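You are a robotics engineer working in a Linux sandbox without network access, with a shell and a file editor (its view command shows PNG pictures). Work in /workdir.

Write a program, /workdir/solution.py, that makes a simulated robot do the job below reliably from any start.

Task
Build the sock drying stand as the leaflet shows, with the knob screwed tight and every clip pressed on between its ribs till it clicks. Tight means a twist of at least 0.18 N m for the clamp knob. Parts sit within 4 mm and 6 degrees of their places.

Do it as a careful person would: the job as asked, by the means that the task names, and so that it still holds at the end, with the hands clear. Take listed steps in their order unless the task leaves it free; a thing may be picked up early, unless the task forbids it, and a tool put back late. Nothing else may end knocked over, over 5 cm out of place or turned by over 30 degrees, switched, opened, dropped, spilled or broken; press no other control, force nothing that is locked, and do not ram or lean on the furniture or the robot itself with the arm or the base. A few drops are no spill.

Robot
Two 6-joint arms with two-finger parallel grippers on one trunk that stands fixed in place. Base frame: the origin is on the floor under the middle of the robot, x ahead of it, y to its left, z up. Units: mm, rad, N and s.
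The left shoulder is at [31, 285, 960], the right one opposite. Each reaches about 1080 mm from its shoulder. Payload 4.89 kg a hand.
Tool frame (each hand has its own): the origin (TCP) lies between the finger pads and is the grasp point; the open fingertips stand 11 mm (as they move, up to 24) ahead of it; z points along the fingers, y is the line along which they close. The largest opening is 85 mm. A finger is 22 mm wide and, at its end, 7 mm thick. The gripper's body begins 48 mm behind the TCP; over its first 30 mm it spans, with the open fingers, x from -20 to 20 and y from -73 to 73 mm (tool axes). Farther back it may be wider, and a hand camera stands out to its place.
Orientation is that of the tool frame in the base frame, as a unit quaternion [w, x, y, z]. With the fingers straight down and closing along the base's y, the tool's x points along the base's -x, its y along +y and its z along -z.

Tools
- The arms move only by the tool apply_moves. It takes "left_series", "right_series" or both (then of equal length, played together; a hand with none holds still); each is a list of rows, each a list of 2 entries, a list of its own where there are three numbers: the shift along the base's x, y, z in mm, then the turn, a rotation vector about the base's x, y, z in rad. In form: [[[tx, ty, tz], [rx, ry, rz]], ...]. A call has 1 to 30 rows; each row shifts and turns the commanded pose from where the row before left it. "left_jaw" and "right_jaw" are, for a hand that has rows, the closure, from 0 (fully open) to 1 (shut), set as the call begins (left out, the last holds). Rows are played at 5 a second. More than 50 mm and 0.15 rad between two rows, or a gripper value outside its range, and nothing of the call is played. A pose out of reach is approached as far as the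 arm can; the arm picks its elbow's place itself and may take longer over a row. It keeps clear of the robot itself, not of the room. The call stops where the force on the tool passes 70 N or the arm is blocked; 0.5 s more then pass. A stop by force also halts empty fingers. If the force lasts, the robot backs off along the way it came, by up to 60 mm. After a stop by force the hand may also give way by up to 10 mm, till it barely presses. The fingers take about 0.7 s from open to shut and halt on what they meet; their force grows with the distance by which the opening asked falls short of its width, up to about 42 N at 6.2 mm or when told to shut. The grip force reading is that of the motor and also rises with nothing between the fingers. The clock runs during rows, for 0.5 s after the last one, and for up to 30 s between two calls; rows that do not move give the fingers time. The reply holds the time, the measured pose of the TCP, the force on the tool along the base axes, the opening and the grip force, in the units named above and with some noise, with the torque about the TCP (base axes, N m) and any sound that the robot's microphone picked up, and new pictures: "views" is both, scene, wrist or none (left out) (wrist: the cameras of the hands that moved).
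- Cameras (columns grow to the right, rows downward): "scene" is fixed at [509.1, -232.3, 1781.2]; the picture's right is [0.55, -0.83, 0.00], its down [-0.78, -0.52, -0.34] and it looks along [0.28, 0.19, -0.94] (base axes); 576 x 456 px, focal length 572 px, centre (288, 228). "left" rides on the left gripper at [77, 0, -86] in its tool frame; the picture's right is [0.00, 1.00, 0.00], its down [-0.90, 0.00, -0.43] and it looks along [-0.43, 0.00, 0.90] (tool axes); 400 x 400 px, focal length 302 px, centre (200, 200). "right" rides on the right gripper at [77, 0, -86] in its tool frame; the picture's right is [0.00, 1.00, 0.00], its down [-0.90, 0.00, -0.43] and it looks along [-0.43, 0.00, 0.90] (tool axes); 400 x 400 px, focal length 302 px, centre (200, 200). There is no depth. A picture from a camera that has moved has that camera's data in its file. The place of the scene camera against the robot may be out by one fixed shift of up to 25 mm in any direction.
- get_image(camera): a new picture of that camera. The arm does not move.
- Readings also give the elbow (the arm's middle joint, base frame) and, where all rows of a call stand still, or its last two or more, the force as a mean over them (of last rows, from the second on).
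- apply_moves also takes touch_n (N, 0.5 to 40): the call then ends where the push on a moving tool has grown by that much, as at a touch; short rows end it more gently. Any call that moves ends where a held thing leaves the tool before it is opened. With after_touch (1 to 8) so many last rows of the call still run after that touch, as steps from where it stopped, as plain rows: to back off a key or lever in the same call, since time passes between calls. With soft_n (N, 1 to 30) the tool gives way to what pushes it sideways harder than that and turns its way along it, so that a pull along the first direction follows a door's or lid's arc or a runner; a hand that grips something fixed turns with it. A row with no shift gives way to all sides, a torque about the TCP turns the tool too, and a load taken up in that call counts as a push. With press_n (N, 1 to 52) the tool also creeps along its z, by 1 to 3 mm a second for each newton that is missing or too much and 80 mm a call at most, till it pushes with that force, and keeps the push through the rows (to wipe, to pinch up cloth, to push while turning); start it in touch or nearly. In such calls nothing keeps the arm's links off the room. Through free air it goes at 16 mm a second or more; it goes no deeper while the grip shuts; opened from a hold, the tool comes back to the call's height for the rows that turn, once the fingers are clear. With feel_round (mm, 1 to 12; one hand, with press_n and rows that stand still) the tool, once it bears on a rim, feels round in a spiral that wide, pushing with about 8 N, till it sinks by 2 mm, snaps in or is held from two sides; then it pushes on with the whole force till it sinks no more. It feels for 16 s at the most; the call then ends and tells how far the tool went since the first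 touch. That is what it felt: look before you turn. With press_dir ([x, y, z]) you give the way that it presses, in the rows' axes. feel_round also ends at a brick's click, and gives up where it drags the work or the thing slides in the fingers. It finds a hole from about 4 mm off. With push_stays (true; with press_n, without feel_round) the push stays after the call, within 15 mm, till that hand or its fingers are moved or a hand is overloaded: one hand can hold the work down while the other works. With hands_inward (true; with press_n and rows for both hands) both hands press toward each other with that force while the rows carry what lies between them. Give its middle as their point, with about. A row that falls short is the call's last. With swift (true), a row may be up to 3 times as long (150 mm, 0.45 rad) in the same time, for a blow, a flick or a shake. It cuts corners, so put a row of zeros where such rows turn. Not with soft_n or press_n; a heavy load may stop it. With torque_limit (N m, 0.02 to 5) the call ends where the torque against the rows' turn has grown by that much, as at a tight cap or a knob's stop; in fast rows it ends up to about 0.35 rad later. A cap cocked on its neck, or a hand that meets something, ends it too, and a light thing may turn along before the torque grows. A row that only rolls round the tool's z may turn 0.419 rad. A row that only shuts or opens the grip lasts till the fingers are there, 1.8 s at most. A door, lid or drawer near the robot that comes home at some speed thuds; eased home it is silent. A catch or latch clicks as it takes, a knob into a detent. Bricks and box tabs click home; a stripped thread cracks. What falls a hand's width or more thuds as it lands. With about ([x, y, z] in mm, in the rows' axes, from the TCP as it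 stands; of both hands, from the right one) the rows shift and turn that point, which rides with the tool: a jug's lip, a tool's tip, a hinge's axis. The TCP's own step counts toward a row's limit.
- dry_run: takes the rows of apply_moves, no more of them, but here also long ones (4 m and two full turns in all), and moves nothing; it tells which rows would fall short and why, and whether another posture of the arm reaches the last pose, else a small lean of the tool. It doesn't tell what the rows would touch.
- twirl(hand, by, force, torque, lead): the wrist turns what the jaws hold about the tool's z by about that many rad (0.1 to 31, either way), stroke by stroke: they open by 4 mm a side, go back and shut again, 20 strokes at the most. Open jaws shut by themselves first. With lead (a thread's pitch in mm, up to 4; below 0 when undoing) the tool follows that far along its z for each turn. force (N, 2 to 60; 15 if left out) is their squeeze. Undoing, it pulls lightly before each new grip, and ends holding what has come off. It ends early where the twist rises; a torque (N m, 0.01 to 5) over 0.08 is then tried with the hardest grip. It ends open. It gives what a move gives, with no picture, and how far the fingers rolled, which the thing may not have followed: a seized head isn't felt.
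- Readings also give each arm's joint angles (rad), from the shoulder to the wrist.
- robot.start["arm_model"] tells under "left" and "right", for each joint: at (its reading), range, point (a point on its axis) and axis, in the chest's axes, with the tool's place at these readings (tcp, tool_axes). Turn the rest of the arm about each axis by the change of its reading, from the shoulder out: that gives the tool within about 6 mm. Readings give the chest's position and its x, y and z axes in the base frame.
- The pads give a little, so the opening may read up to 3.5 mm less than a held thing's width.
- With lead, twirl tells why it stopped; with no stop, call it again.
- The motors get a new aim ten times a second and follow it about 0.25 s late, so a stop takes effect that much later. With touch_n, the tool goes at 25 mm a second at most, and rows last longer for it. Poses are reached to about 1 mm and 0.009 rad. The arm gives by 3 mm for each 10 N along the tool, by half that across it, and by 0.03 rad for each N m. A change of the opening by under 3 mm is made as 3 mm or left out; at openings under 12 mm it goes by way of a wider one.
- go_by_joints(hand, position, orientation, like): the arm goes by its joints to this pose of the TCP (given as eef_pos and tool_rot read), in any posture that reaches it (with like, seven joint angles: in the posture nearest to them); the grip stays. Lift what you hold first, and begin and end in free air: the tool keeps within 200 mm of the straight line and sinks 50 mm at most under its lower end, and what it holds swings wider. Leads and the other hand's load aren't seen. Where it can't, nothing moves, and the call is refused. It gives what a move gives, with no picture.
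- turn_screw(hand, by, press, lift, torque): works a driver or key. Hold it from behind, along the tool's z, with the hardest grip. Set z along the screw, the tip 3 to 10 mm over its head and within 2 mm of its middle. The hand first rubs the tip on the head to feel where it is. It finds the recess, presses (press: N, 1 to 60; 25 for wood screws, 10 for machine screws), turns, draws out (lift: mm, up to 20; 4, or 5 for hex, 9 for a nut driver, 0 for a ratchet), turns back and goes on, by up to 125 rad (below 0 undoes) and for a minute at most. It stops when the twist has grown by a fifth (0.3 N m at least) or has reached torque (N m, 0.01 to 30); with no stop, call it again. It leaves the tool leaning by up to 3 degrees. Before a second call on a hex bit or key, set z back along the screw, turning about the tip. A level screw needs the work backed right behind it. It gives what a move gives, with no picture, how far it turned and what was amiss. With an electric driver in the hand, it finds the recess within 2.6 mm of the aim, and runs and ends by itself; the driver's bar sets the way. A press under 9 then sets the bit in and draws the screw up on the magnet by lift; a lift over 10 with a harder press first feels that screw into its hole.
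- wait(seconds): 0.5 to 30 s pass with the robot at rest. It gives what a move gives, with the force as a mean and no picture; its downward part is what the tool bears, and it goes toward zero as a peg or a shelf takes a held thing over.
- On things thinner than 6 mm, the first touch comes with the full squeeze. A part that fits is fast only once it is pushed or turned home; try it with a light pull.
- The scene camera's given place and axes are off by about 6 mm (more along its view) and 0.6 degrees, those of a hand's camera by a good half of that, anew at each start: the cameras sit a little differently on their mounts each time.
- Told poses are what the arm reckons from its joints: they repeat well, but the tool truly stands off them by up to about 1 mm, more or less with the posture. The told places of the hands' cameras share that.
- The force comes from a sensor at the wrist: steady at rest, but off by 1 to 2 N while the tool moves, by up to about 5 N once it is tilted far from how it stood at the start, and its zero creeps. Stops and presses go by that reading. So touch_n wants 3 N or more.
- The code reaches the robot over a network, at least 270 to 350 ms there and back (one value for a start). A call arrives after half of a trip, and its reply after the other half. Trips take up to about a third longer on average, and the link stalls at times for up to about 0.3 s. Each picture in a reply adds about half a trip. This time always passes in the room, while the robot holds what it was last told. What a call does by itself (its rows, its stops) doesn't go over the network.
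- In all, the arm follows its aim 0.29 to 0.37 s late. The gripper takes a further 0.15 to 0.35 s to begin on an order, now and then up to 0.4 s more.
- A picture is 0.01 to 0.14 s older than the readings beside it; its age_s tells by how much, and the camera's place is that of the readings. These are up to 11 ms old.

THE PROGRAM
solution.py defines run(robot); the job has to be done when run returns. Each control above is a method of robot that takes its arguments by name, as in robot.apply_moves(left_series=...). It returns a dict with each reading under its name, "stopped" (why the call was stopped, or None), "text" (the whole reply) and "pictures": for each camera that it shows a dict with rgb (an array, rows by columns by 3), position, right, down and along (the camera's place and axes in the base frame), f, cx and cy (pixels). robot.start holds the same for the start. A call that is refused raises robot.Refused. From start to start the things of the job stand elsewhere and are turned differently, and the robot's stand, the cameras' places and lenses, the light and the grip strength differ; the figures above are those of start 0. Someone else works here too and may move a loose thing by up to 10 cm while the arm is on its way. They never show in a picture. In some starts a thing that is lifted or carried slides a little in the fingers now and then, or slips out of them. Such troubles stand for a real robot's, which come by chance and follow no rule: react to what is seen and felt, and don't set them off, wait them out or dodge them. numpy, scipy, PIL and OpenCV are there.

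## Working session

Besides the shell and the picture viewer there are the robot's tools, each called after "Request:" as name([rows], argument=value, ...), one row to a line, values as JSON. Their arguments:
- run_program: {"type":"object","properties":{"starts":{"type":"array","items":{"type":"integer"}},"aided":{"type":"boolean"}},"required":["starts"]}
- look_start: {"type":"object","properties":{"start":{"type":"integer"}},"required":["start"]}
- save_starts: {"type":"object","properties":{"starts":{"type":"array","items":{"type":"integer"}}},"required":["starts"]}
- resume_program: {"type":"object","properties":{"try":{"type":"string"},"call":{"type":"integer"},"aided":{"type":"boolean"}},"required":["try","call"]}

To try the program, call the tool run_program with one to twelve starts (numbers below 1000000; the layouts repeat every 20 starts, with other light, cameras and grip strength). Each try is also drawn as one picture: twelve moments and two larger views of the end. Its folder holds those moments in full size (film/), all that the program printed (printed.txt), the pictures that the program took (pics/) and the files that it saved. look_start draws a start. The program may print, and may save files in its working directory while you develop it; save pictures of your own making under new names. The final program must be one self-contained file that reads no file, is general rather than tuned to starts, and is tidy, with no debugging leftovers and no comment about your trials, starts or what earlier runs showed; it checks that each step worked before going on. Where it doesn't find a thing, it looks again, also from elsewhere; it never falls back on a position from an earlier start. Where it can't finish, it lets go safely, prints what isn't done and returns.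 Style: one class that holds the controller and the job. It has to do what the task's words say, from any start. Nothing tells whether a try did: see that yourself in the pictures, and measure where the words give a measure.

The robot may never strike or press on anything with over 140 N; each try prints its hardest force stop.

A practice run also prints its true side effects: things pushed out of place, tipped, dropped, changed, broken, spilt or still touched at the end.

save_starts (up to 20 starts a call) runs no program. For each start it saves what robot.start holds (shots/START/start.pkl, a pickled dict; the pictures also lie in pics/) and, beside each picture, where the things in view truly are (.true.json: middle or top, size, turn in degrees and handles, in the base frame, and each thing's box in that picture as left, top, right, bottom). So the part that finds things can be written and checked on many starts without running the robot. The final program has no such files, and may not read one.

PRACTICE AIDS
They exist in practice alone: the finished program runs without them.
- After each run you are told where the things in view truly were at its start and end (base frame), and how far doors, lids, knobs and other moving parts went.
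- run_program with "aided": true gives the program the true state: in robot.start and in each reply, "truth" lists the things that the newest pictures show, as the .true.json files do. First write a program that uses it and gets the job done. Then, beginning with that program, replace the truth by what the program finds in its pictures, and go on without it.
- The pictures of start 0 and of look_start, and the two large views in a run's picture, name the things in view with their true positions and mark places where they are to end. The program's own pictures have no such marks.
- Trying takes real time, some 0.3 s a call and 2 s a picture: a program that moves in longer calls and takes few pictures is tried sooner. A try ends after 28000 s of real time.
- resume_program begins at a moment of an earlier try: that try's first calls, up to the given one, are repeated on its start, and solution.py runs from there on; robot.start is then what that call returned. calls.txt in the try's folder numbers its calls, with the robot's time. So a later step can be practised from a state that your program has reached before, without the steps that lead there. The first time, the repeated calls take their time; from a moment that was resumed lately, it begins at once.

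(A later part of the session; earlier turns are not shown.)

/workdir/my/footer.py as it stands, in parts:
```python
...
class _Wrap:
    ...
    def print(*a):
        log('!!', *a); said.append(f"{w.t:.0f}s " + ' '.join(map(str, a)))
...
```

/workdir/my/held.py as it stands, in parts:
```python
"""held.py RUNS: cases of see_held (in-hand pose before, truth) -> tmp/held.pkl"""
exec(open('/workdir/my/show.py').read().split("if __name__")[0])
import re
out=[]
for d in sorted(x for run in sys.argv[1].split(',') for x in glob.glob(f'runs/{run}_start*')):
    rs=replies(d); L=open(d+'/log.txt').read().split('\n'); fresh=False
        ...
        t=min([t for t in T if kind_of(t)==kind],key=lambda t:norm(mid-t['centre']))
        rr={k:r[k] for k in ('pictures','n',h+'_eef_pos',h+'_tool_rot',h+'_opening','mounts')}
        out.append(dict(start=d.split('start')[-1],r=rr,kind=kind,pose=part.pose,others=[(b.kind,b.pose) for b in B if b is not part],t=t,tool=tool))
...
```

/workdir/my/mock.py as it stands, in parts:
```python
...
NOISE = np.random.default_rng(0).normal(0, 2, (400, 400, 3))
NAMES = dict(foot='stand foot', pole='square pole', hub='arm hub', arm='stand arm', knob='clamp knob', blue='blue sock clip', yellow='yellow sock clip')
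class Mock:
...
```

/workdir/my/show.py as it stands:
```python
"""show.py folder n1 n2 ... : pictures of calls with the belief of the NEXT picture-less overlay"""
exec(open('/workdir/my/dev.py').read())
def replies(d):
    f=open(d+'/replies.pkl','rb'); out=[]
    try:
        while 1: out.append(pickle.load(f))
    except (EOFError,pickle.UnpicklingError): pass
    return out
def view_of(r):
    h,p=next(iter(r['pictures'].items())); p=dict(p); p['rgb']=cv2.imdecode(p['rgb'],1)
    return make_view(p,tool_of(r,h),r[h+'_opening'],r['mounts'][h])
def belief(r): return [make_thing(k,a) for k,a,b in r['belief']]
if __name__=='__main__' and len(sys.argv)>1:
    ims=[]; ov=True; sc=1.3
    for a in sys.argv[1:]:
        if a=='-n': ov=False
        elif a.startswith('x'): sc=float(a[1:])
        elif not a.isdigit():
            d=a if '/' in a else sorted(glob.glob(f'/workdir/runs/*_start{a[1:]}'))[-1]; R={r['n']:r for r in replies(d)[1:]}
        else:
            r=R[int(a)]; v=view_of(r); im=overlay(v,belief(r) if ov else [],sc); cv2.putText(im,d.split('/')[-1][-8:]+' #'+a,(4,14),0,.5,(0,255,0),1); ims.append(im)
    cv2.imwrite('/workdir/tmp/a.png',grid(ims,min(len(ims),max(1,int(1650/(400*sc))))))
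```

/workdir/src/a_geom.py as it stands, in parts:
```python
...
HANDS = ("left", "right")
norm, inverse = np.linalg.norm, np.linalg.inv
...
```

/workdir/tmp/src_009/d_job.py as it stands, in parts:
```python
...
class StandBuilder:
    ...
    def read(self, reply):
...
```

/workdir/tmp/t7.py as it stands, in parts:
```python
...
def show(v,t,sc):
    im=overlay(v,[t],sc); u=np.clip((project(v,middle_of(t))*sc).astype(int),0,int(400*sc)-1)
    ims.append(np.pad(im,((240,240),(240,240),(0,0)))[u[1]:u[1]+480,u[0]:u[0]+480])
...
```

```bash
cd /workdir; python3 my/lg.py 104 239 275 | grep -v "refit \(hub\|pole\)" | cut -c1-190 | head -60
```

```text
  #239 t987.9 r n4 {} p[718.4,-90.3,1008.6] F[0.1,0.2,-0.1] Tz0.02 o12.0 g23.8 
  #240 t990.1 r n10 {T: 4.5} p[717.0,-90.6,998.4] F[-0.6,-2.4,-1.1] Tz0.02 o12.0 g23.6 stopped in row 6 (right hand): the force on the tool changed by as muc
  #241 t1009.9 r n3 {press_n: 10,feel_round: 3,dn} p[716.5,-92.8,980.7] F[-0.8,-0.6,6.7] Tz0.0 o12.0 g23.9 the right tool went since the first touch: [0.0,-1.6,-1.0]
  push_home arm@[720.0,-64.0,953.0] -> True err[0.7,4.7,-54.1] yaw-101/-103.0 tilt0/0
  #242 t1012.1 r n1 {j: 0.65} p[716.6,-92.7,980.9] F[-0.1,0.6,-0.4] Tz0.01 o30.0 g0.1 
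  #243 t1014.1 r n5 {V} p[716.8,-92.7,1024.7] F[0.0,0.2,-0.6] Tz0.01 o30.0 g0.2 
  refit arm@[743.0,-52.0,953.0] -> fit(n97 s0.90 w0.35) err[-0.8,0.6,-0.2] yaw-11/-11.0 tilt3/4
  refit arm@[728.0,-28.0,954.0] -> fit(n41 s1.00 w1.00) err[-1.9,1.2,1.2] yaw79/79.0 tilt2/3
  refit arm@[720.0,-67.0,954.0] -> fit(n167 s0.94 w0.51) err[-2.1,1.0,-0.4] yaw-101/-101.0 tilt3/3
  shows_seated arm@[720.0,-67.0,954.0] -> True err[-2.1,1.0,-0.4] yaw-101/-101.0 tilt3/3
rake arm@[1114.0,407.0,746.0] left dir[0.59,-0.38,-0.71] shift[-93.0,59.0,0.0] n19
  #244 t1018.2 r n13 {} p[519.0,-449.2,1049.4] F[0.0,0.6,0.1] Tz0.02 o30.0 g0.1 
  #245 t1023.9 l n23 {V,j: 1.0} p[1047.8,320.7,831.4] F[0.5,-0.8,-1.2] Tz0.06 o0.0 g19.2 
  refit arm@[1111.0,409.0,746.0] -> fit(n101 s0.95 w0.83) err[-1.1,1.9,0.0] yaw-100/-100.0 tilt90/90
  #246 t1029.0 l n20 {T: 4.5} p[1094.5,291.8,771.7] F[0.4,-1.1,-1.2] Tz0.1 o0.0 g18.7 
  #247 t1034.7 l n23 {T: 4.5} p[1002.5,351.1,771.7] F[0.9,-0.9,-1.6] Tz0.04 o0.0 g19.4 
  #248 t1036.7 l n5 {} p[1002.3,351.2,831.8] F[0.6,-1.0,-2.2] Tz0.04 o0.0 g18.6 
search
  #249 t1038.9 l n6 {V,j: 0.0} p[918.9,393.1,924.8] F[0.1,-1.1,-1.0] Tz0.1 o84.8 g0.1 
  #250 t1042.2 l n8 {V,j: 0.0} p[1078.5,378.8,919.1] F[-0.3,-1.2,-1.6] Tz0.12 o84.8 g0.0 
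  restore arm@[1215.0,432.0,746.0] -> None err[0.9,1.5,0.0] yaw-108/-108.0 tilt90/90
!! Setback: no hand can get at the arm.
search
  #251 t1045.9 l n8 {V,j: 0.0} p[1078.3,377.9,925.6] F[0.0,-1.2,-1.7] Tz0.13 o84.8 g0.1 
  #252 t1049.1 l n8 {V,j: 0.0} p[867.6,382.8,1007.8] F[-0.3,-0.5,-0.6] Tz0.04 o84.8 g0.0 
  #253 t1053.1 l n9 {V,j: 0.0} p[1081.4,376.9,919.3] F[-0.2,-1.8,-1.6] Tz0.18 o84.8 g0.0 
  #254 t1056.5 l n9 {V,j: 0.0} p[870.4,182.6,1007.5] F[-0.2,-0.4,-0.8] Tz0.05 o84.8 g0.1 
  #255 t1059.9 l n11 {V,j: 0.0} p[868.8,584.5,1007.4] F[-0.2,-0.8,-0.5] Tz0.05 o84.8 g0.2 
  #256 t1062.9 l n9 {V,j: 0.0} p[700.0,379.4,1020.6] F[-0.4,0.2,0.2] Tz0.02 o84.8 g0.0 
  #257 t1070.0 l n20 {V,j: 0.0} p[532.7,584.0,955.1] F[-0.9,-0.1,0.3] Tz0.01 o84.8 g0.1 
  #258 t1075.7 l n22 {V,j: 0.0} p[877.1,-20.9,1007.4] F[0.0,0.5,0.0] Tz0.0 o84.8 g0.1 
  #259 t1078.8 l n9 {V,j: 0.0} p[699.5,159.8,1020.3] F[0.0,0.4,0.4] Tz0.0 o84.8 g0.0 
  #260 t1083.3 l n10 {V,j: 0.0} p[585.6,458.4,956.1] F[-0.4,0.1,0.6] Tz0.02 o84.8 g0.0 
  #261 t1086.8 l n7 {V,j: 0.0} p[700.0,600.1,1019.8] F[-0.8,-0.4,0.0] Tz0.0 o84.8 g0.0 
  #262 t1091.8 l n19 {V,j: 0.0} p[700.1,-60.3,1020.7] F[-0.2,0.7,0.8] Tz0.02 o84.8 g0.0 
  #263 t1096.0 l n15 {} p[519.9,450.1,1049.4] F[0.0,0.4,0.8] Tz0.02 o84.8 g0.0 
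  #264 t1099.3 r n11 {V,j: 0.0} p[868.2,-292.7,1007.1] F[-0.7,-0.6,0.2] Tz0.04 o85.2 g0.0 
  #265 t1103.3 r n14 {V,j: 0.0} p[699.7,-280.6,1021.0] F[0.1,-0.2,-0.2] Tz0.02 o85.2 g0.0 
  #266 t1107.4 r n14 {V,j: 0.0} p[868.2,-492.6,1007.1] F[-0.5,-0.2,0.4] Tz0.04 o85.2 g0.0 
  #267 t1110.4 r n9 {V,j: 0.0} p[617.9,-489.7,1006.9] F[-0.1,0.0,0.2] Tz0.02 o85.2 g0.1 
!! Setback: the arm is nowhere to be seen.
search
  #268 t1113.0 r n7 {} p[520.0,-450.0,1050.4] F[0.2,0.3,-0.4] Tz0.01 o85.2 g0.1 
  #269 t1117.7 l n18 {V,j: 0.0} p[1078.3,377.3,925.4] F[0.3,-1.6,-1.3] Tz0.17 o84.8 g0.1 
  restore arm@[1214.0,430.0,746.0] -> None err[0.5,-0.7,0.0] yaw-108/-108.0 tilt90/90
!! Setback: no hand can get at the arm.
search
  #270 t1122.5 l n14 {V,j: 0.0} p[1078.3,376.0,925.6] F[0.1,-1.2,-1.0] Tz0.12 o84.8 g0.0 
  restore arm@[1215.0,432.0,746.0] -> None err[0.9,1.4,0.0] yaw-108/-108.0 tilt90/90
!! Setback: no hand can get at the arm.
search
  #271 t1126.2 l n8 {V,j: 0.0} p[1079.1,377.7,925.5] F[0.7,-1.1,-1.2] Tz0.11 o84.8 g0.1 
  #272 t1129.6 l n9 {V,j: 0.0} p[866.5,383.8,1007.7] F[0.1,-0.4,-0.3] Tz0.02 o84.8 g0.1 
  #273 t1134.7 l n9 {V,j: 0.0} p[1081.6,375.4,918.8] F[0.2,-1.7,-1.3] Tz0.19 o84.8 g0.1 
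  #274 t1138.3 l n9 {V,j: 0.0} p[870.1,184.0,1007.5] F[0.2,0.1,-0.1] Tz0.01 o84.8 g0.1 
  #275 t1142.1 l n11 {V,j: 0.0} p[869.1,583.9,1008.1] F[-0.3,-0.5,-0.6] Tz0.05 o84.8 g0.0 
```

```bash
cd /workdir; cat > my/moves.py <<'E'
"""moves.py RUNS: things that moved between two sightings without a hand near them at pick-up"""
exec(open('/workdir/my/show.py').read().split("if __name__")[0])
for d in sorted(x for run in sys.argv[1].split(',') for x in glob.glob(f'runs/{run}_start*')):
    rs=replies(d)[1:]; last={}; out=[]
    for i,r in enumerate(rs):
        T=r.get('truth') if r['pictures'] else None
        if not T: continue
        T=T['things'] if isinstance(T,dict) else T
        for t in T:
            nm=t['name']; c=np.array(t['centre'])
            if nm in last and norm(c-last[nm][0])>12 and c[2]<790 and last[nm][0][2]<790:
                p,j,y0=last[nm]
                near=min(norm(np.array(x[h+'_eef_pos'])-p) for x in rs[j:i+1] for h in HANDS)
                if near>48 or nm=='stand foot' and 0: out.append(f"{nm.replace('stand ','').replace(' sock clip','')} #{rs[j]['n']}-{r['n']} t{r['time_s']:.0f} {p[:2].astype(int)}->{c[:2].astype(int)} d{norm(c-p):.0f} dyaw{(t['yaw']-y0+180)%360-180:.0f} near{near:.0f}")
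            last[nm]=(c,i,t['yaw'])
    print(d[-8:],len(rs),'|',' | '.join(out))
E
python3 my/moves.py 009
```

```text
start100 329 | arm #1-1 t2 [799 325]->[799 145] d181 dyaw148 near377 | arm #1-1 t2 [799 145]->[1078  207] d286 dyaw26 near333 | arm #1-1 t2 [1078  207]->[998 355] d168 dyaw1 near462 | blue #1-1 t2 [ 851 -239]->[ 747 -287] d115 dyaw-16 near386 | blue #1-1 t2 [ 747 -287]->[ 752 -365] d78 dyaw13 near338 | blue #1-1 t2 [ 752 -365]->[ 750 -435] d72 dyaw62 near357 | yellow #1-1 t2 [ 922 -276]->[ 956 -235] d53 dyaw-15 near432 | yellow #1-1 t2 [ 956 -235]->[ 975 -344] d111 dyaw40 near455 | yellow #1-1 t2 [ 975 -344]->[ 925 -413] d87 dyaw-111 near479 | arm #1-2 t5 [998 355]->[799 325] d202 dyaw-175 near401 | arm #2-2 t5 [799 325]->[799 145] d181 dyaw148 near315 | arm #2-2 t5 [799 145]->[1078  207] d286 dyaw26 near375 | arm #2-2 t5 [1078  207]->[998 355] d168 dyaw1 near466 | blue #1-2 t5 [ 750 -435]->[ 851 -239] d221 dyaw-59 near400 | blue #2-2 t5 [ 851 -239]->[ 747 -287] d115 dyaw-16 near386 | blue #2-2 t5 [ 747 -287]->[ 752 -365] d78 dyaw13 near338 | blue #2-2 t5 [ 752 -365]->[ 750 -435] d72 dyaw62 near357 | yellow #1-2 t5 [ 925 -413]->[ 922 -276] d138 dyaw86 near475 | yellow #2-2 t5 [ 922 -276]->[ 956 -235] d53 dyaw-15 near432 | yellow #2-2 t5 [ 956 -235]->[ 975 -344] d111 dyaw40 near455 | yellow #2-2 t5 [ 975 -344]->[ 925 -413] d87 dyaw-111 near478 | arm #2-3 t7 [998 355]->[799 325] d202 dyaw-175 near401 | arm #3-3 t7 [799 325]->[799 145] d181 dyaw148 near371 | arm #3-3 t7 [799 145]->[1078  207] d286 dyaw26 near501 | arm #3-3 t7 [1078  207]->[998 355] d168 dyaw1 near551 | blue #2-3 t7 [ 750 -435]->[ 851 -239] d221 dyaw-59 near400 | blue #3-3 t7 [ 851 -239]->[ 747 -287] d115 dyaw-16 near386 | blue #3-3 t7 [ 747 -287]->[ 752 -365] d78 dyaw13 near338 | blue #3-3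 t7 [ 752 -365]->[ 750 -435] d72 dyaw62 near357 | yellow #2-3 t7 [ 925 -413]->[ 922 -276] d138 dyaw86 near475 | yellow #3-3 t7 [ 922 -276]->[ 956 -235] d53 dyaw-15 near432 | yellow #3-3 t7 [ 956 -235]->[ 975 -344] d111 dyaw40 near455 | yellow #3-3 t7 [ 975 -344]->[ 925 -413] d87 dyaw-111 near478 | arm #3-4 t10 [998 355]->[799 325] d202 dyaw-175 near432 | arm #4-4 t10 [799 325]->[799 145] d181 dyaw148 near371 | arm #4-4 t10 [799 145]->[1078  207] d286 dyaw26 near395 | arm #4-4 t10 [1078  207]->[998 355] d168 dyaw1 near531 | blue #3-4 t10 [ 750 -435]->[ 851 -239] d221 dyaw-59 near400 | blue #4-4 t10 [ 851 -239]->[ 747 -287] d115 dyaw-16 near362 | blue #4-4 t10 [ 747 -287]->[ 752 -365] d78 dyaw13 near379 | blue #4-4 t10 [ 752 -365]->[ 750 -435] d72 dyaw62 near428 | yellow #3-4 t10 [ 925 -413]->[ 922 -276] d138 dyaw86 near475 | yellow #4-4 t10 [ 922 -276]->[ 956 -235] d53 dyaw-15 near403 | yellow #4-4 t10 [ 956 -235]->[ 975 -344] d111 dyaw40 near398 | yellow #4-4 t10 [ 975 -344]->[ 925 -413] d87 dyaw-111 near462 | arm #4-5 t13 [998 355]->[799 325] d202 dyaw-175 near432 | arm #5-5 t13 [799 325]->[799 145] d181 dyaw148 near371 | arm #5-5 t13 [799 145]->[1078  207] d286 dyaw26 near501 | arm #5-5 t13 [1078  207]->[998 355] d168 dyaw1 near550 | blue #4-5 t13 [ 750 -435]->[ 851 -239] d221 dyaw-59 near373 | blue #5-5 t13 [ 851 -239]->[ 747 -287] d115 dyaw-16 near322 | blue #5-5 t13 [ 747 -287]->[ 752 -365] d78 dyaw13 near312 | blue #5-5 t13 [ 752 -365]->[ 750 -435] d72 dyaw62 near328 | yellow #4-5 t13 [ 925 -413]->[ 922 -276] d138 dyaw86 near395 | yellow #5-5 t13 [ 922 -276]->[ 956 -235] d53 dyaw-15 near346 | yellow #5-5 t13 [ 956 -235]->[ 975 -344] d111 dyaw40 near363 | yellow #5-5 t13 [ 975 -344]->[ 925 -413] d87 dyaw-111 near382 | arm #5-6 t16 [998 355]->[799 325] d202 dyaw-175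 near432 | arm #6-6 t16 [799 325]->[799 145] d181 dyaw148 near371 | arm #6-6 t16 [799 145]->[1078  207] d286 dyaw26 near501 | arm #6-6 t16 [1078  207]->[998 355] d168 dyaw1 near551 | blue #5-6 t16 [ 750 -435]->[ 851 -239] d221 dyaw-59 near329 | blue #6-6 t16 [ 851 -239]->[ 747 -287] d115 dyaw-16 near385 | blue #6-6 t16 [ 747 -287]->[ 752 -365] d78 dyaw13 near352 | blue #6-6 t16 [ 752 -365]->[ 750 -435] d72 dyaw62 near323 | yellow #5-6 t16 [ 925 -413]->[ 922 -276] d138 dyaw86 near366 | yellow #6-6 t16 [ 922 -276]->[ 956 -235] d53 dyaw-15 near388 | yellow #6-6 t16 [ 956 -235]->[ 975 -344] d111 dyaw40 near422 | yellow #6-6 t16 [ 975 -344]->[ 925 -413] d87 dyaw-111 near388 | arm #6-8 t27 [998 355]->[799 325] d202 dyaw-175 near433 | arm #8-8 t27 [799 325]->[799 145] d181 dyaw148 near415 | arm #8-8 t27 [799 145]->[1078  207] d286 dyaw26 near257 | arm #8-8 t27 [1078  207]->[998 355] d168 dyaw1 near385 | blue #6-8 t27 [ 750 -435]->[ 851 -239] d221 dyaw-59 near329 | blue #8-8 t27 [ 851 -239]->[ 747 -287] d115 dyaw-16 near200 | blue #8-8 t27 [ 747 -287]->[ 752 -365] d78 dyaw13 near261 | blue #8-8 t27 [ 752 -365]->[ 750 -435] d72 dyaw62 near327 | yellow #6-8 t27 [ 925 -413]->[ 922 -276] d138 dyaw86 near366 | yellow #8-8 t27 [ 922 -276]->[ 956 -235] d53 dyaw-15 near244 | yellow #8-8 t27 [ 956 -235]->[ 975 -344] d111 dyaw40 near225 | yellow #8-8 t27 [ 975 -344]->[ 925 -413] d87 dyaw-111 near320 | foot #8-9 t30 [884 -57]->[ 933 -104] d68 dyaw2 near121 | arm #8-9 t30 [998 355]->[799 325] d202 dyaw-175 near470 | arm #9-9 t30 [799 325]->[799 145] d181 dyaw148 near420 | arm #9-9 t30 [799 145]->[1078  207] d286 dyaw26 near303 | arm #9-9 t30 [1078  207]->[998 355] d168 dyaw1 near521 | blue #8-9 t30 [ 750 -435]->[ 851 -239] d221 dyaw-59 near329 | blue #9-9 t30 [ 851 -239]->[ 747 -287] d115 dyaw-16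 near213 | blue #9-9 t30 [ 747 -287]->[ 752 -365] d78 dyaw13 near187 | blue #9-9 t30 [ 752 -365]->[ 750 -435] d72 dyaw62 near259 | yellow #8-9 t30 [ 925 -413]->[ 922 -276] d138 dyaw86 near373 | yellow #9-9 t30 [ 922 -276]->[ 956 -235] d53 dyaw-15 near291 | yellow #9-9 t30 [ 956 -235]->[ 975 -344] d111 dyaw40 near302 | yellow #9-9 t30 [ 975 -344]->[ 925 -413] d87 dyaw-111 near372 | arm #9-12 t40 [998 355]->[799 325] d202 dyaw-175 near572 | arm #12-12 t40 [799 325]->[799 145] d181 dyaw148 near420 | arm #12-12 t40 [799 145]->[1078  207] d286 dyaw26 near484 | arm #12-12 t40 [1078  207]->[998 355] d168 dyaw1 near594 | blue #9-12 t40 [ 750 -435]->[ 851 -239] d221 dyaw-59 near165 | blue #12-12 t40 [ 851 -239]->[ 747 -287] d115 dyaw-16 near115 | blue #12-12 t40 [ 747 -287]->[ 752 -365] d78 dyaw13 near124 | blue #12-12 t40 [ 752 -365]->[ 750 -435] d72 dyaw62 near118 | yellow #9-12 t40 [ 925 -413]->[ 922 -276] d138 dyaw86 near150 | yellow #12-12 t40 [ 922 -276]->[ 956 -235] d53 dyaw-15 near122 | yellow #12-12 t40 [ 956 -235]->[ 975 -344] d111 dyaw40 near166 | yellow #12-12 t40 [ 975 -344]->[ 925 -413] d87 dyaw-111 near154 | arm #12-15 t48 [998 355]->[799 325] d202 dyaw-175 near572 | arm #15-15 t48 [799 325]->[799 145] d181 dyaw148 near420 | arm #15-15 t48 [799 145]->[1078  207] d286 dyaw26 near483 | arm #15-15 t48 [1078  207]->[998 355] d168 dyaw1 near593 | blue #12-15 t48 [ 750 -435]->[ 851 -239] d221 dyaw-59 near140 | blue #15-15 t48 [ 851 -239]->[ 747 -287] d115 dyaw-16 near112 | blue #15-15 t48 [ 747 -287]->[ 752 -365] d78 dyaw13 near121 | blue #15-15 t48 [ 752 -365]->[ 750 -435] d72 dyaw62 near115 | yellow #12-15 t48 [ 925 -413]->[ 922 -276] d138 dyaw86 near124 | yellow #15-15 t48 [ 922 -276]->[ 956 -235] d53 dyaw-15 near119 | yellow #15-15 t48 [ 956 -235]->[ 975 -344] d111 dyaw40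 near164 | yellow #15-15 t48 [ 975 -344]->[ 925 -413] d87 dyaw-111 near152 | arm #15-16 t51 [998 355]->[799 325] d202 dyaw-175 near442 | arm #16-16 t51 [799 325]->[799 145] d181 dyaw148 near402 | arm #16-16 t51 [799 145]->[1078  207] d286 dyaw26 near245 | arm #16-16 t51 [1078  207]->[998 355] d168 dyaw1 near348 | blue #15-16 t51 [ 750 -435]->[ 851 -239] d221 dyaw-59 near162 | blue #16-16 t51 [ 851 -239]->[ 747 -287] d115 dyaw-16 near205 | blue #16-16 t51 [ 747 -287]->[ 752 -365] d78 dyaw13 near281 | blue #16-16 t51 [ 752 -365]->[ 750 -435] d72 dyaw62 near346 | yellow #15-16 t51 [ 925 -413]->[ 922 -276] d138 dyaw86 near147 | yellow #16-16 t51 [ 922 -276]->[ 956 -235] d53 dyaw-15 near240 | yellow #16-16 t51 [ 956 -235]->[ 975 -344] d111 dyaw40 near213 | yellow #16-16 t51 [ 975 -344]->[ 925 -413] d87 dyaw-111 near315 | arm #16-17 t54 [998 355]->[799 325] d202 dyaw-175 near442 | arm #17-17 t54 [799 325]->[799 145] d181 dyaw148 near417 | arm #17-17 t54 [799 145]->[1078  207] d286 dyaw26 near259 | arm #17-17 t54 [1078  207]->[998 355] d168 dyaw1 near386 | blue #16-17 t54 [ 750 -435]->[ 851 -239] d221 dyaw-59 near396 | blue #17-17 t54 [ 851 -239]->[ 747 -287] d115 dyaw-16 near199 | blue #17-17 t54 [ 747 -287]->[ 752 -365] d78 dyaw13 near260 | blue #17-17 t54 [ 752 -365]->[ 750 -435] d72 dyaw62 near326 | yellow #16-17 t54 [ 925 -413]->[ 922 -276] d138 dyaw86 near371 | yellow #17-17 t54 [ 922 -276]->[ 956 -235] d53 dyaw-15 near243 | yellow #17-17 t54 [ 956 -235]->[ 975 -344] d111 dyaw40 near224 | yellow #17-17 t54 [ 975 -344]->[ 925 -413] d87 dyaw-111 near319 | arm #17-18 t57 [998 355]->[799 325] d202 dyaw-175 near472 | arm #18-18 t57 [799 325]->[799 145] d181 dyaw148 near420 | arm #18-18 t57 [799 145]->[1078  207] d286 dyaw26 near306 | arm #18-18 t57 [1078  207]->[998 355] d168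 dyaw1 near378 | blue #17-18 t57 [ 750 -435]->[ 851 -239] d221 dyaw-59 near374 | blue #18-18 t57 [ 851 -239]->[ 747 -287] d115 dyaw-16 near164 | blue #18-18 t57 [ 747 -287]->[ 752 -365] d78 dyaw13 near255 | blue #18-18 t57 [ 752 -365]->[ 750 -435] d72 dyaw62 near310 | yellow #17-18 t57 [ 925 -413]->[ 922 -276] d138 dyaw86 near314 | yellow #18-18 t57 [ 922 -276]->[ 956 -235] d53 dyaw-15 near182 | yellow #18-18 t57 [ 956 -235]->[ 975 -344] d111 dyaw40 near152 | yellow #18-18 t57 [ 975 -344]->[ 925 -413] d87 dyaw-111 near250 | arm #18-23 t74 [998 355]->[799 325] d202 dyaw-175 near468 | arm #23-23 t74 [799 325]->[799 145] d181 dyaw148 near420 | arm #23-23 t74 [799 145]->[1078  207] d286 dyaw26 near258 | arm #23-23 t74 [1078  207]->[998 355] d168 dyaw1 near470 | blue #18-23 t74 [ 750 -435]->[ 851 -239] d221 dyaw-59 near367 | blue #23-23 t74 [ 851 -239]->[ 747 -287] d115 dyaw-16 near219 | blue #23-23 t74 [ 747 -287]->[ 752 -365] d78 dyaw13 near221 | blue #23-23 t74 [ 752 -365]->[ 750 -435] d72 dyaw62 near296 | yellow #18-23 t74 [ 925 -413]->[ 922 -276] d138 dyaw86 near307 | yellow #23-23 t74 [ 922 -276]->[ 956 -235] d53 dyaw-15 near291 | yellow #23-23 t74 [ 956 -235]->[ 975 -344] d111 dyaw40 near292 | yellow #23-23 t74 [ 975 -344]->[ 925 -413] d87 dyaw-111 near374 | arm #23-25 t82 [998 355]->[799 325] d202 dyaw-175 near319 | arm #25-25 t82 [799 325]->[799 145] d181 dyaw148 near129 | arm #25-25 t82 [799 145]->[1078  207] d286 dyaw26 near230 | arm #25-25 t82 [1078  207]->[998 355] d168 dyaw1 near415 | blue #23-25 t82 [ 750 -435]->[ 851 -239] d221 dyaw-59 near367 | blue #25-25 t82 [ 851 -239]->[ 747 -287] d115 dyaw-16 near485 | blue #25-25 t82 [ 747 -287]->[ 752 -365] d78 dyaw13 near399 | blue #25-25 t82 [ 752 -365]->[ 750 -435] d72 dyaw62 near377 | yellow #23-25 t82 [ 925 -413]->[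 922 -276] d138 dyaw86 near401 | yellow #25-25 t82 [ 922 -276]->[ 956 -235] d53 dyaw-15 near522 | yellow #25-25 t82 [ 956 -235]->[ 975 -344] d111 dyaw40 near563 | yellow #25-25 t82 [ 975 -344]->[ 925 -413] d87 dyaw-111 near547 | arm #25-28 t95 [998 355]->[799 325] d202 dyaw-175 near315 | arm #28-28 t95 [799 325]->[799 145] d181 dyaw148 near420 | arm #28-28 t95 [799 145]->[1078  207] d286 dyaw26 near277 | arm #28-28 t95 [1078  207]->[998 355] d168 dyaw1 near481 | blue #25-28 t95 [ 750 -435]->[ 851 -239] d221 dyaw-59 near380 | blue #28-28 t95 [ 851 -239]->[ 747 -287] d115 dyaw-16 near276 | blue #28-28 t95 [ 747 -287]->[ 752 -365] d78 dyaw13 near280 | blue #28-28 t95 [ 752 -365]->[ 750 -435] d72 dyaw62 near348 | yellow #25-28 t95 [ 925 -413]->[ 922 -276] d138 dyaw86 near450 | yellow #28-28 t95 [ 922 -276]->[ 956 -235] d53 dyaw-15 near340 | yellow #28-28 t95 [ 956 -235]->[ 975 -344] d111 dyaw40 near339 | yellow #28-28 t95 [ 975 -344]->[ 925 -413] d87 dyaw-111 near419 | arm #28-33 t121 [998 355]->[799 325] d202 dyaw-175 near523 | arm #33-33 t121 [799 325]->[799 145] d181 dyaw148 near419 | arm #33-33 t121 [799 145]->[1078  207] d286 dyaw26 near279 | arm #33-33 t121 [1078  207]->[998 355] d168 dyaw1 near486 | blue #28-33 t121 [ 750 -435]->[ 851 -239] d221 dyaw-59 near380 | blue #33-33 t121 [ 851 -239]->[ 747 -287] d115 dyaw-16 near282 | blue #33-33 t121 [ 747 -287]->[ 752 -365] d78 dyaw13 near283 | blue #33-33 t121 [ 752 -365]->[ 750 -435] d72 dyaw62 near351 | yellow #28-33 t121 [ 925 -413]->[ 922 -276] d138 dyaw86 near448 | yellow #33-33 t121 [ 922 -276]->[ 956 -235] d53 dyaw-15 near347 | yellow #33-33 t121 [ 956 -235]->[ 975 -344] d111 dyaw40 near346 | yellow #33-33 t121 [ 975 -344]->[ 925 -413] d87 dyaw-111 near426 | arm #33-38 t146 [998 355]->[799 325] d202 dyaw-175 near522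 | arm #38-38 t146 [799 325]->[799 145] d181 dyaw148 near419 | arm #38-38 t146 [799 145]->[1078  207] d286 dyaw26 near278 | arm #38-38 t146 [1078  207]->[998 355] d168 dyaw1 near485 | blue #33-38 t146 [ 750 -435]->[ 851 -239] d221 dyaw-59 near380 | blue #38-38 t146 [ 851 -239]->[ 747 -287] d115 dyaw-16 near280 | blue #38-38 t146 [ 747 -287]->[ 752 -365] d78 dyaw13 near282 | blue #38-38 t146 [ 752 -365]->[ 750 -435] d72 dyaw62 near350 | yellow #33-38 t146 [ 925 -413]->[ 922 -276] d138 dyaw86 near447 | yellow #38-38 t146 [ 922 -276]->[ 956 -235] d53 dyaw-15 near346 | yellow #38-38 t146 [ 956 -235]->[ 975 -344] d111 dyaw40 near345 | yellow #38-38 t146 [ 975 -344]->[ 925 -413] d87 dyaw-111 near424 | arm #38-44 t178 [998 355]->[799 325] d202 dyaw-175 near355 | arm #44-44 t178 [799 325]->[799 145] d181 dyaw148 near180 | arm #44-44 t178 [799 145]->[1078  207] d286 dyaw26 near161 | arm #44-44 t178 [1078  207]->[998 355] d168 dyaw1 near402 | blue #38-44 t178 [ 750 -435]->[ 851 -239] d221 dyaw-59 near380 | blue #44-44 t178 [ 851 -239]->[ 747 -287] d115 dyaw-16 near483 | blue #44-44 t178 [ 747 -287]->[ 752 -365] d78 dyaw13 near399 | blue #44-44 t178 [ 752 -365]->[ 750 -435] d72 dyaw62 near377 | yellow #38-44 t178 [ 925 -413]->[ 922 -276] d138 dyaw86 near448 | yellow #44-44 t178 [ 922 -276]->[ 956 -235] d53 dyaw-15 near522 | yellow #44-44 t178 [ 956 -235]->[ 975 -344] d111 dyaw40 near524 | yellow #44-44 t178 [ 975 -344]->[ 925 -413] d87 dyaw-111 near547 | arm #44-47 t186 [998 355]->[799 325] d202 dyaw-175 near341 | arm #47-47 t186 [799 325]->[799 145] d181 dyaw148 near156 | arm #47-47 t186 [799 145]->[1078  207] d286 dyaw26 near173 | arm #47-47 t186 [1078  207]->[998 355] d168 dyaw1 near402 | blue #44-47 t186 [ 750 -435]->[ 851 -239] d221 dyaw-59 near380 | blue #47-47 t186 [ 851 -239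]->[ 747 -287] d115 dyaw-16 near485 | blue #47-47 t186 [ 747 -287]->[ 752 -365] d78 dyaw13 near399 | blue #47-47 t186 [ 752 -365]->[ 750 -435] d72 dyaw62 near377 | yellow #44-47 t186 [ 925 -413]->[ 922 -276] d138 dyaw86 near507 | yellow #47-47 t186 [ 922 -276]->[ 956 -235] d53 dyaw-15 near523 | yellow #47-47 t186 [ 956 -235]->[ 975 -344] d111 dyaw40 near552 | yellow #47-47 t186 [ 975 -344]->[ 925 -413] d87 dyaw-111 near547 | arm #47-48 t189 [998 355]->[799 325] d202 dyaw-175 near329 | arm #48-48 t189 [799 325]->[799 145] d181 dyaw148 near139 | arm #48-48 t189 [799 145]->[1078  207] d286 dyaw26 near197 | arm #48-48 t189 [1078  207]->[998 355] d168 dyaw1 near406 | blue #47-48 t189 [ 750 -435]-...
< truncated lines 1-12 >
...r385 | yellow #187-187 t769 [ 908 -241]->[1047 -242] d139 dyaw-13 near302 | yellow #187-187 t769 [1047 -242]->[ 797 -409] d301 dyaw-10 near420 | arm #187-190 t777 [938 378]->[803 514] d192 dyaw-99 near513 | arm #190-190 t777 [803 514]->[850 266] d252 dyaw-179 near420 | arm #190-190 t777 [850 266]->[893 378] d121 dyaw-82 near485 | arm #190-190 t777 [893 378]->[938 378] d45 dyaw0 near477 | blue #187-190 t777 [ 840 -295]->[698 309] d620 dyaw48 near196 | blue #190-190 t777 [698 309]->[ 670 -398] d708 dyaw-91 near363 | blue #190-190 t777 [ 670 -398]->[ 730 -308] d108 dyaw77 near85 | blue #190-190 t777 [ 730 -308]->[ 840 -295] d111 dyaw-34 near123 | yellow #187-190 t777 [ 797 -409]->[ 976 -186] d286 dyaw58 near128 | yellow #190-190 t777 [ 976 -186]->[ 908 -241] d87 dyaw-35 near362 | yellow #190-190 t777 [ 908 -241]->[1047 -242] d139 dyaw-13 near278 | yellow #190-190 t777 [1047 -242]->[ 797 -409] d301 dyaw-10 near397 | arm #190-191 t783 [938 378]->[803 514] d192 dyaw-99 near512 | arm #191-191 t783 [803 514]->[850 266] d252 dyaw-179 near420 | arm #191-191 t783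 [850 266]->[893 378] d121 dyaw-82 near442 | arm #191-191 t783 [893 378]->[938 378] d45 dyaw0 near476 | blue #190-191 t783 [ 840 -295]->[698 309] d620 dyaw48 near197 | blue #191-191 t783 [698 309]->[ 670 -398] d708 dyaw-91 near363 | blue #191-191 t783 [ 670 -398]->[ 730 -308] d108 dyaw77 near386 | blue #191-191 t783 [ 730 -308]->[ 840 -295] d111 dyaw-34 near298 | yellow #190-191 t783 [ 797 -409]->[ 976 -186] d286 dyaw58 near139 | yellow #191-191 t783 [ 976 -186]->[ 908 -241] d87 dyaw-35 near242 | yellow #191-191 t783 [ 908 -241]->[1047 -242] d139 dyaw-13 near238 | yellow #191-191 t783 [1047 -242]->[ 797 -409] d301 dyaw-10 near303 | arm #191-192 t789 [938 378]->[803 514] d192 dyaw-99 near512 | arm #192-192 t789 [803 514]->[850 266] d252 dyaw-179 near420 | arm #192-192 t789 [850 266]->[893 378] d121 dyaw-82 near441 | arm #192-192 t789 [893 378]->[938 378] d45 dyaw0 near477 | blue #191-192 t789 [ 840 -295]->[698 309] d620 dyaw48 near263 | blue #192-192 t789 [698 309]->[ 670 -398] d708 dyaw-91 near363 | blue #192-192 t789 [ 670 -398]->[ 730 -308] d108 dyaw77 near387 | blue #192-192 t789 [ 730 -308]->[ 840 -295] d111 dyaw-34 near299 | yellow #191-192 t789 [ 797 -409]->[ 976 -186] d286 dyaw58 near354 | yellow #192-192 t789 [ 976 -186]->[ 908 -241] d87 dyaw-35 near242 | yellow #192-192 t789 [ 908 -241]->[1047 -242] d139 dyaw-13 near238 | yellow #192-192 t789 [1047 -242]->[ 797 -409] d301 dyaw-10 near303 | arm #192-193 t795 [938 378]->[803 514] d192 dyaw-99 near512 | arm #193-193 t795 [803 514]->[850 266] d252 dyaw-179 near420 | arm #193-193 t795 [850 266]->[893 378] d121 dyaw-82 near442 | arm #193-193 t795 [893 378]->[938 378] d45 dyaw0 near476 | blue #192-193 t795 [ 840 -295]->[698 309] d620 dyaw48 near263 | blue #193-193 t795 [698 309]->[ 670 -398] d708 dyaw-91 near363 | blue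 #193-193 t795 [ 670 -398]->[ 730 -308] d108 dyaw77 near386 | blue #193-193 t795 [ 730 -308]->[ 840 -295] d111 dyaw-34 near298 | yellow #192-193 t795 [ 797 -409]->[ 976 -186] d286 dyaw58 near354 | yellow #193-193 t795 [ 976 -186]->[ 908 -241] d87 dyaw-35 near241 | yellow #193-193 t795 [ 908 -241]->[1047 -242] d139 dyaw-13 near237 | yellow #193-193 t795 [1047 -242]->[ 797 -409] d301 dyaw-10 near302 | arm #193-194 t801 [938 378]->[803 514] d192 dyaw-99 near512 | arm #194-194 t801 [803 514]->[850 266] d252 dyaw-179 near420 | arm #194-194 t801 [850 266]->[893 378] d121 dyaw-82 near440 | arm #194-194 t801 [893 378]->[938 378] d45 dyaw0 near477 | blue #193-194 t801 [ 840 -295]->[698 309] d620 dyaw48 near263 | blue #194-194 t801 [698 309]->[ 670 -398] d708 dyaw-91 near363 | blue #194-194 t801 [ 670 -398]->[ 730 -308] d108 dyaw77 near387 | blue #194-194 t801 [ 730 -308]->[ 840 -295] d111 dyaw-34 near299 | yellow #193-194 t801 [ 797 -409]->[ 976 -186] d286 dyaw58 near354 | yellow #194-194 t801 [ 976 -186]->[ 908 -241] d87 dyaw-35 near242 | yellow #194-194 t801 [ 908 -241]->[1047 -242] d139 dyaw-13 near238 | yellow #194-194 t801 [1047 -242]->[ 797 -409] d301 dyaw-10 near303 | arm #194-195 t807 [938 378]->[803 514] d192 dyaw-99 near513 | arm #195-195 t807 [803 514]->[850 266] d252 dyaw-179 near420 | arm #195-195 t807 [850 266]->[893 378] d121 dyaw-82 near442 | arm #195-195 t807 [893 378]->[938 378] d45 dyaw0 near477 | blue #194-195 t807 [ 840 -295]->[698 309] d620 dyaw48 near263 | blue #195-195 t807 [698 309]->[ 670 -398] d708 dyaw-91 near363 | blue #195-195 t807 [ 670 -398]->[ 730 -308] d108 dyaw77 near386 | blue #195-195 t807 [ 730 -308]->[ 840 -295] d111 dyaw-34 near298 | yellow #194-195 t807 [ 797 -409]->[ 976 -186] d286 dyaw58 near354 | yellow #195-195 t807 [ 976 -186]->[ 908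 -241] d87 dyaw-35 near242 | yellow #195-195 t807 [ 908 -241]->[1047 -242] d139 dyaw-13 near238 | yellow #195-195 t807 [1047 -242]->[ 797 -409] d301 dyaw-10 near303 | arm #195-196 t812 [938 378]->[803 514] d192 dyaw-99 near513 | arm #196-196 t812 [803 514]->[850 266] d252 dyaw-179 near420 | arm #196-196 t812 [850 266]->[893 378] d121 dyaw-82 near441 | arm #196-196 t812 [893 378]->[938 378] d45 dyaw0 near477 | blue #195-196 t812 [ 840 -295]->[698 309] d620 dyaw48 near263 | blue #196-196 t812 [698 309]->[ 670 -398] d708 dyaw-91 near363 | blue #196-196 t812 [ 670 -398]->[ 730 -308] d108 dyaw77 near388 | blue #196-196 t812 [ 730 -308]->[ 840 -295] d111 dyaw-34 near300 | yellow #195-196 t812 [ 797 -409]->[ 976 -186] d286 dyaw58 near354 | yellow #196-196 t812 [ 976 -186]->[ 908 -241] d87 dyaw-35 near243 | yellow #196-196 t812 [ 908 -241]->[1047 -242] d139 dyaw-13 near239 | yellow #196-196 t812 [1047 -242]->[ 797 -409] d301 dyaw-10 near304 | arm #196-197 t817 [938 378]->[803 514] d192 dyaw-99 near512 | arm #197-197 t817 [803 514]->[850 266] d252 dyaw-179 near420 | arm #197-197 t817 [850 266]->[893 378] d121 dyaw-82 near441 | arm #197-197 t817 [893 378]->[938 378] d45 dyaw0 near476 | blue #196-197 t817 [ 840 -295]->[698 309] d620 dyaw48 near263 | blue #197-197 t817 [698 309]->[ 670 -398] d708 dyaw-91 near363 | blue #197-197 t817 [ 670 -398]->[ 730 -308] d108 dyaw77 near386 | blue #197-197 t817 [ 730 -308]->[ 840 -295] d111 dyaw-34 near297 | yellow #196-197 t817 [ 797 -409]->[ 976 -186] d286 dyaw58 near354 | yellow #197-197 t817 [ 976 -186]->[ 908 -241] d87 dyaw-35 near241 | yellow #197-197 t817 [ 908 -241]->[1047 -242] d139 dyaw-13 near237 | yellow #197-197 t817 [1047 -242]->[ 797 -409] d301 dyaw-10 near303 | arm #197-198 t824 [938 378]->[803 514] d192 dyaw-99 near512 | arm #198-198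 t824 [803 514]->[850 266] d252 dyaw-179 near420 | arm #198-198 t824 [850 266]->[893 378] d121 dyaw-82 near441 | arm #198-198 t824 [893 378]->[938 378] d45 dyaw0 near477 | blue #197-198 t824 [ 840 -295]->[698 309] d620 dyaw48 near263 | blue #198-198 t824 [698 309]->[ 670 -398] d708 dyaw-91 near363 | blue #198-198 t824 [ 670 -398]->[ 730 -308] d108 dyaw77 near386 | blue #198-198 t824 [ 730 -308]->[ 840 -295] d111 dyaw-34 near298 | yellow #197-198 t824 [ 797 -409]->[ 976 -186] d286 dyaw58 near354 | yellow #198-198 t824 [ 976 -186]->[ 908 -241] d87 dyaw-35 near242 | yellow #198-198 t824 [ 908 -241]->[1047 -242] d139 dyaw-13 near238 | yellow #198-198 t824 [1047 -242]->[ 797 -409] d301 dyaw-10 near304 | arm #198-199 t830 [938 378]->[803 514] d192 dyaw-99 near512 | arm #199-199 t830 [803 514]->[850 266] d252 dyaw-179 near420 | arm #199-199 t830 [850 266]->[893 378] d121 dyaw-82 near441 | arm #199-199 t830 [893 378]->[938 378] d45 dyaw0 near476 | blue #198-199 t830 [ 840 -295]->[698 309] d620 dyaw48 near264 | blue #199-199 t830 [698 309]->[ 670 -398] d708 dyaw-91 near363 | blue #199-199 t830 [ 670 -398]->[ 730 -308] d108 dyaw77 near387 | blue #199-199 t830 [ 730 -308]->[ 840 -295] d111 dyaw-34 near298 | yellow #198-199 t830 [ 797 -409]->[ 976 -186] d286 dyaw58 near354 | yellow #199-199 t830 [ 976 -186]->[ 908 -241] d87 dyaw-35 near241 | yellow #199-199 t830 [ 908 -241]->[1047 -242] d139 dyaw-13 near237 | yellow #199-199 t830 [1047 -242]->[ 797 -409] d301 dyaw-10 near302 | arm #199-200 t836 [938 378]->[803 514] d192 dyaw-99 near512 | arm #200-200 t836 [803 514]->[850 266] d252 dyaw-179 near420 | arm #200-200 t836 [850 266]->[893 378] d121 dyaw-82 near441 | arm #200-200 t836 [893 378]->[938 378] d45 dyaw0 near477 | blue #199-200 t836 [ 840 -295]->[698 309] d620 dyaw48 near264 | blue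 #200-200 t836 [698 309]->[ 670 -398] d708 dyaw-91 near363 | blue #200-200 t836 [ 670 -398]->[ 730 -308] d108 dyaw77 near387 | blue #200-200 t836 [ 730 -308]->[ 840 -295] d111 dyaw-34 near299 | yellow #199-200 t836 [ 797 -409]->[ 976 -186] d286 dyaw58 near354 | yellow #200-200 t836 [ 976 -186]->[ 908 -241] d87 dyaw-35 near242 | yellow #200-200 t836 [ 908 -241]->[1047 -242] d139 dyaw-13 near238 | yellow #200-200 t836 [1047 -242]->[ 797 -409] d301 dyaw-10 near303 | arm #200-201 t843 [938 378]->[803 514] d192 dyaw-99 near513 | arm #201-201 t843 [803 514]->[850 266] d252 dyaw-179 near420 | arm #201-201 t843 [850 266]->[893 378] d121 dyaw-82 near440 | arm #201-201 t843 [893 378]->[938 378] d45 dyaw0 near477 | blue #200-201 t843 [ 840 -295]->[698 309] d620 dyaw48 near264 | blue #201-201 t843 [698 309]->[ 670 -398] d708 dyaw-91 near363 | blue #201-201 t843 [ 670 -398]->[ 730 -308] d108 dyaw77 near387 | blue #201-201 t843 [ 730 -308]->[ 840 -295] d111 dyaw-34 near299 | yellow #200-201 t843 [ 797 -409]->[ 976 -186] d286 dyaw58 near355 | yellow #201-201 t843 [ 976 -186]->[ 908 -241] d87 dyaw-35 near243 | yellow #201-201 t843 [ 908 -241]->[1047 -242] d139 dyaw-13 near239 | yellow #201-201 t843 [1047 -242]->[ 797 -409] d301 dyaw-10 near304 | arm #201-202 t850 [938 378]->[803 514] d192 dyaw-99 near513 | arm #202-202 t850 [803 514]->[850 266] d252 dyaw-179 near420 | arm #202-202 t850 [850 266]->[893 378] d121 dyaw-82 near441 | arm #202-202 t850 [893 378]->[938 378] d45 dyaw0 near477 | blue #201-202 t850 [ 840 -295]->[698 309] d620 dyaw48 near264 | blue #202-202 t850 [698 309]->[ 670 -398] d708 dyaw-91 near363 | blue #202-202 t850 [ 670 -398]->[ 730 -308] d108 dyaw77 near386 | blue #202-202 t850 [ 730 -308]->[ 840 -295] d111 dyaw-34 near298 | yellow #201-202 t850 [ 797 -409]->[ 976 -186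] d286 dyaw58 near354 | yellow #202-202 t850 [ 976 -186]->[ 908 -241] d87 dyaw-35 near241 | yellow #202-202 t850 [ 908 -241]->[1047 -242] d139 dyaw-13 near237 | yellow #202-202 t850 [1047 -242]->[ 797 -409] d301 dyaw-10 near303 | arm #202-203 t856 [938 378]->[803 514] d192 dyaw-99 near513 | arm #203-203 t856 [803 514]->[850 266] d252 dyaw-179 near420 | arm #203-203 t856 [850 266]->[893 378] d121 dyaw-82 near441 | arm #203-203 t856 [893 378]->[938 378] d45 dyaw0 near477 | blue #202-203 t856 [ 840 -295]->[698 309] d620 dyaw48 near264 | blue #203-203 t856 [698 309]->[ 670 -398] d708 dyaw-91 near363 | blue #203-203 t856 [ 670 -398]->[ 730 -308] d108 dyaw77 near386 | blue #203-203 t856 [ 730 -308]->[ 840 -295] d111 dyaw-34 near298 | yellow #202-203 t856 [ 797 -409]->[ 976 -186] d286 dyaw58 near354 | yellow #203-203 t856 [ 976 -186]->[ 908 -241] d87 dyaw-35 near242 | yellow #203-203 t856 [ 908 -241]->[1047 -242] d139 dyaw-13 near238 | yellow #203-203 t856 [1047 -242]->[ 797 -409] d301 dyaw-10 near303 | arm #203-204 t861 [938 378]->[803 514] d192 dyaw-99 near512 | arm #204-204 t861 [803 514]->[850 266] d252 dyaw-179 near420 | arm #204-204 t861 [850 266]->[893 378] d121 dyaw-82 near442 | arm #204-204 t861 [893 378]->[938 378] d45 dyaw0 near476 | blue #203-204 t861 [ 840 -295]->[698 309] d620 dyaw48 near264 | blue #204-204 t861 [698 309]->[ 670 -398] d708 dyaw-91 near363 | blue #204-204 t861 [ 670 -398]->[ 730 -308] d108 dyaw77 near386 | blue #204-204 t861 [ 730 -308]->[ 840 -295] d111 dyaw-34 near298 | yellow #203-204 t861 [ 797 -409]->[ 976 -186] d286 dyaw58 near354 | yellow #204-204 t861 [ 976 -186]->[ 908 -241] d87 dyaw-35 near242 | yellow #204-204 t861 [ 908 -241]->[1047 -242] d139 dyaw-13 near238 | yellow #204-204 t861 [1047 -242]->[ 797 -409] d301 dyaw-10 near303 | arm #204-205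 t867 [938 378]->[803 514] d192 dyaw-99 near512 | arm #205-205 t867 [803 514]->[850 266] d252 dyaw-179 near420 | arm #205-205 t867 [850 266]->[893 378] d121 dyaw-82 near440 | arm #205-205 t867 [893 378]->[938 378] d45 dyaw0 near476 | blue #204-205 t867 [ 840 -295]->[698 309] d620 dyaw48 near264 | blue #205-205 t867 [698 309]->[ 670 -398] d708 dyaw-91 near363 | blue #205-205 t867 [ 670 -398]->[ 730 -308] d108 dyaw77 near387 | blue #205-205 t867 [ 730 -308]->[ 840 -295] d111 dyaw-34 near299 | yellow #204-205 t867 [ 797 -409]->[ 976 -186] d286 dyaw58 near354 | yellow #205-205 t867 [ 976 -186]->[ 908 -241] d87 dyaw-35 near241 | yellow #205-205 t867 [ 908 -241]->[1047 -242] d139 dyaw-13 near238 | yellow #205-205 t867 [1047 -242]->[ 797 -409] d301 dyaw-10 near303 | arm #205-206 t874 [938 378]->[803 514] d192 dyaw-99 near512 | arm #206-206 t874 [803 514]->[850 266] d252 dyaw-179 near420 | arm #206-206 t874 [850 266]->[893 378] d121 dyaw-82 near441 | arm #206-206 t874 [893 378]->[938 378] d45 dyaw0 near477 | blue #205-206 t874 [ 840 -295]->[698 309] d620 dyaw48 near264 | blue #206-206 t874 [698 309]->[ 670 -398] d708 dyaw-91 near363 | blue #206-206 t874 [ 670 -398]->[ 730 -308] d108 dyaw77 near387 | blue #206-206 t874 [ 730 -308]->[ 840 -295] d111 dyaw-34 near299 | yellow #205-206 t874 [ 797 -409]->[ 976 -186] d286 dyaw58 near355 | yellow #206-206 t874 [ 976 -186]->[ 908 -241] d87 dyaw-35 near242 | yellow #206-206 t874 [ 908 -241]->[1047 -242] d139 dyaw-13 near238 | yellow #206-206 t874 [1047 -242]->[ 797 -409] d301 dyaw-10 near303 | arm #206-207 t880 [938 378]->[803 514] d192 dyaw-99 near512 | arm #207-207 t880 [803 514]->[850 266] d252 dyaw-179 near420 | arm #207-207 t880 [850 266]->[893 378] d121 dyaw-82 near442 | arm #207-207 t880 [893 378]->[938 378] d45 dyaw0 near476 | blue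 #206-207 t880 [ 840 -295]->[698 309] d620 dyaw48 near264 | blue #207-207 t880 [698 309]->[ 670 -398] d708 dyaw-91 near363 | blue #207-207 t880 [ 670 -398]->[ 730 -308] d108 dyaw77 near387 | blue #207-207 t880 [ 730 -308]->[ 840 -295] d111 dyaw-34 near299 | yellow #206-207 t880 [ 797 -409]->[ 976 -186] d286 dyaw58 near355 | yellow #207-207 t880 [ 976 -186]->[ 908 -241] d87 dyaw-35 near243 | yellow #207-207 t880 [ 908 -241]->[1047 -242] d139 dyaw-13 near239 | yellow #207-207 t880 [1047 -242]->[ 797 -409] d301 dyaw-10 near304 | arm #207-208 t885 [938 378]->[803 514] d192 dyaw-99 near512 | arm #208-208 t885 [803 514]->[850 266] d252 dyaw-179 near420 | arm #208-208 t885 [850 266]->[893 378] d121 dyaw-82 near441 | arm #208-208 t885 [893 378]->[938 378] d45 dyaw0 near477 | blue #207-208 t885 [ 840 -295]->[698 309] d620 dyaw48 near264 | blue #208-208 t885 [698 309]->[ 670 -398] d708 dyaw-91 near363 | blue #208-208 t885 [ 670 -398]->[ 730 -308] d108 dyaw77 near387 | blue #208-208 t885 [ 730 -308]->[ 840 -295] d111 dyaw-34 near299 | yellow #207-208 t885 [ 797 -409]->[ 976 -186] d286 dyaw58 near355 | yellow #208-208 t885 [ 976 -186]->[ 908 -241] d87 dyaw-35 near242 | yellow #208-208 t885 [ 908 -241]->[1047 -242] d139 dyaw-13 near239 | yellow #208-208 t885 [1047 -242]->[ 797 -409] d301 dyaw-10 near304
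```

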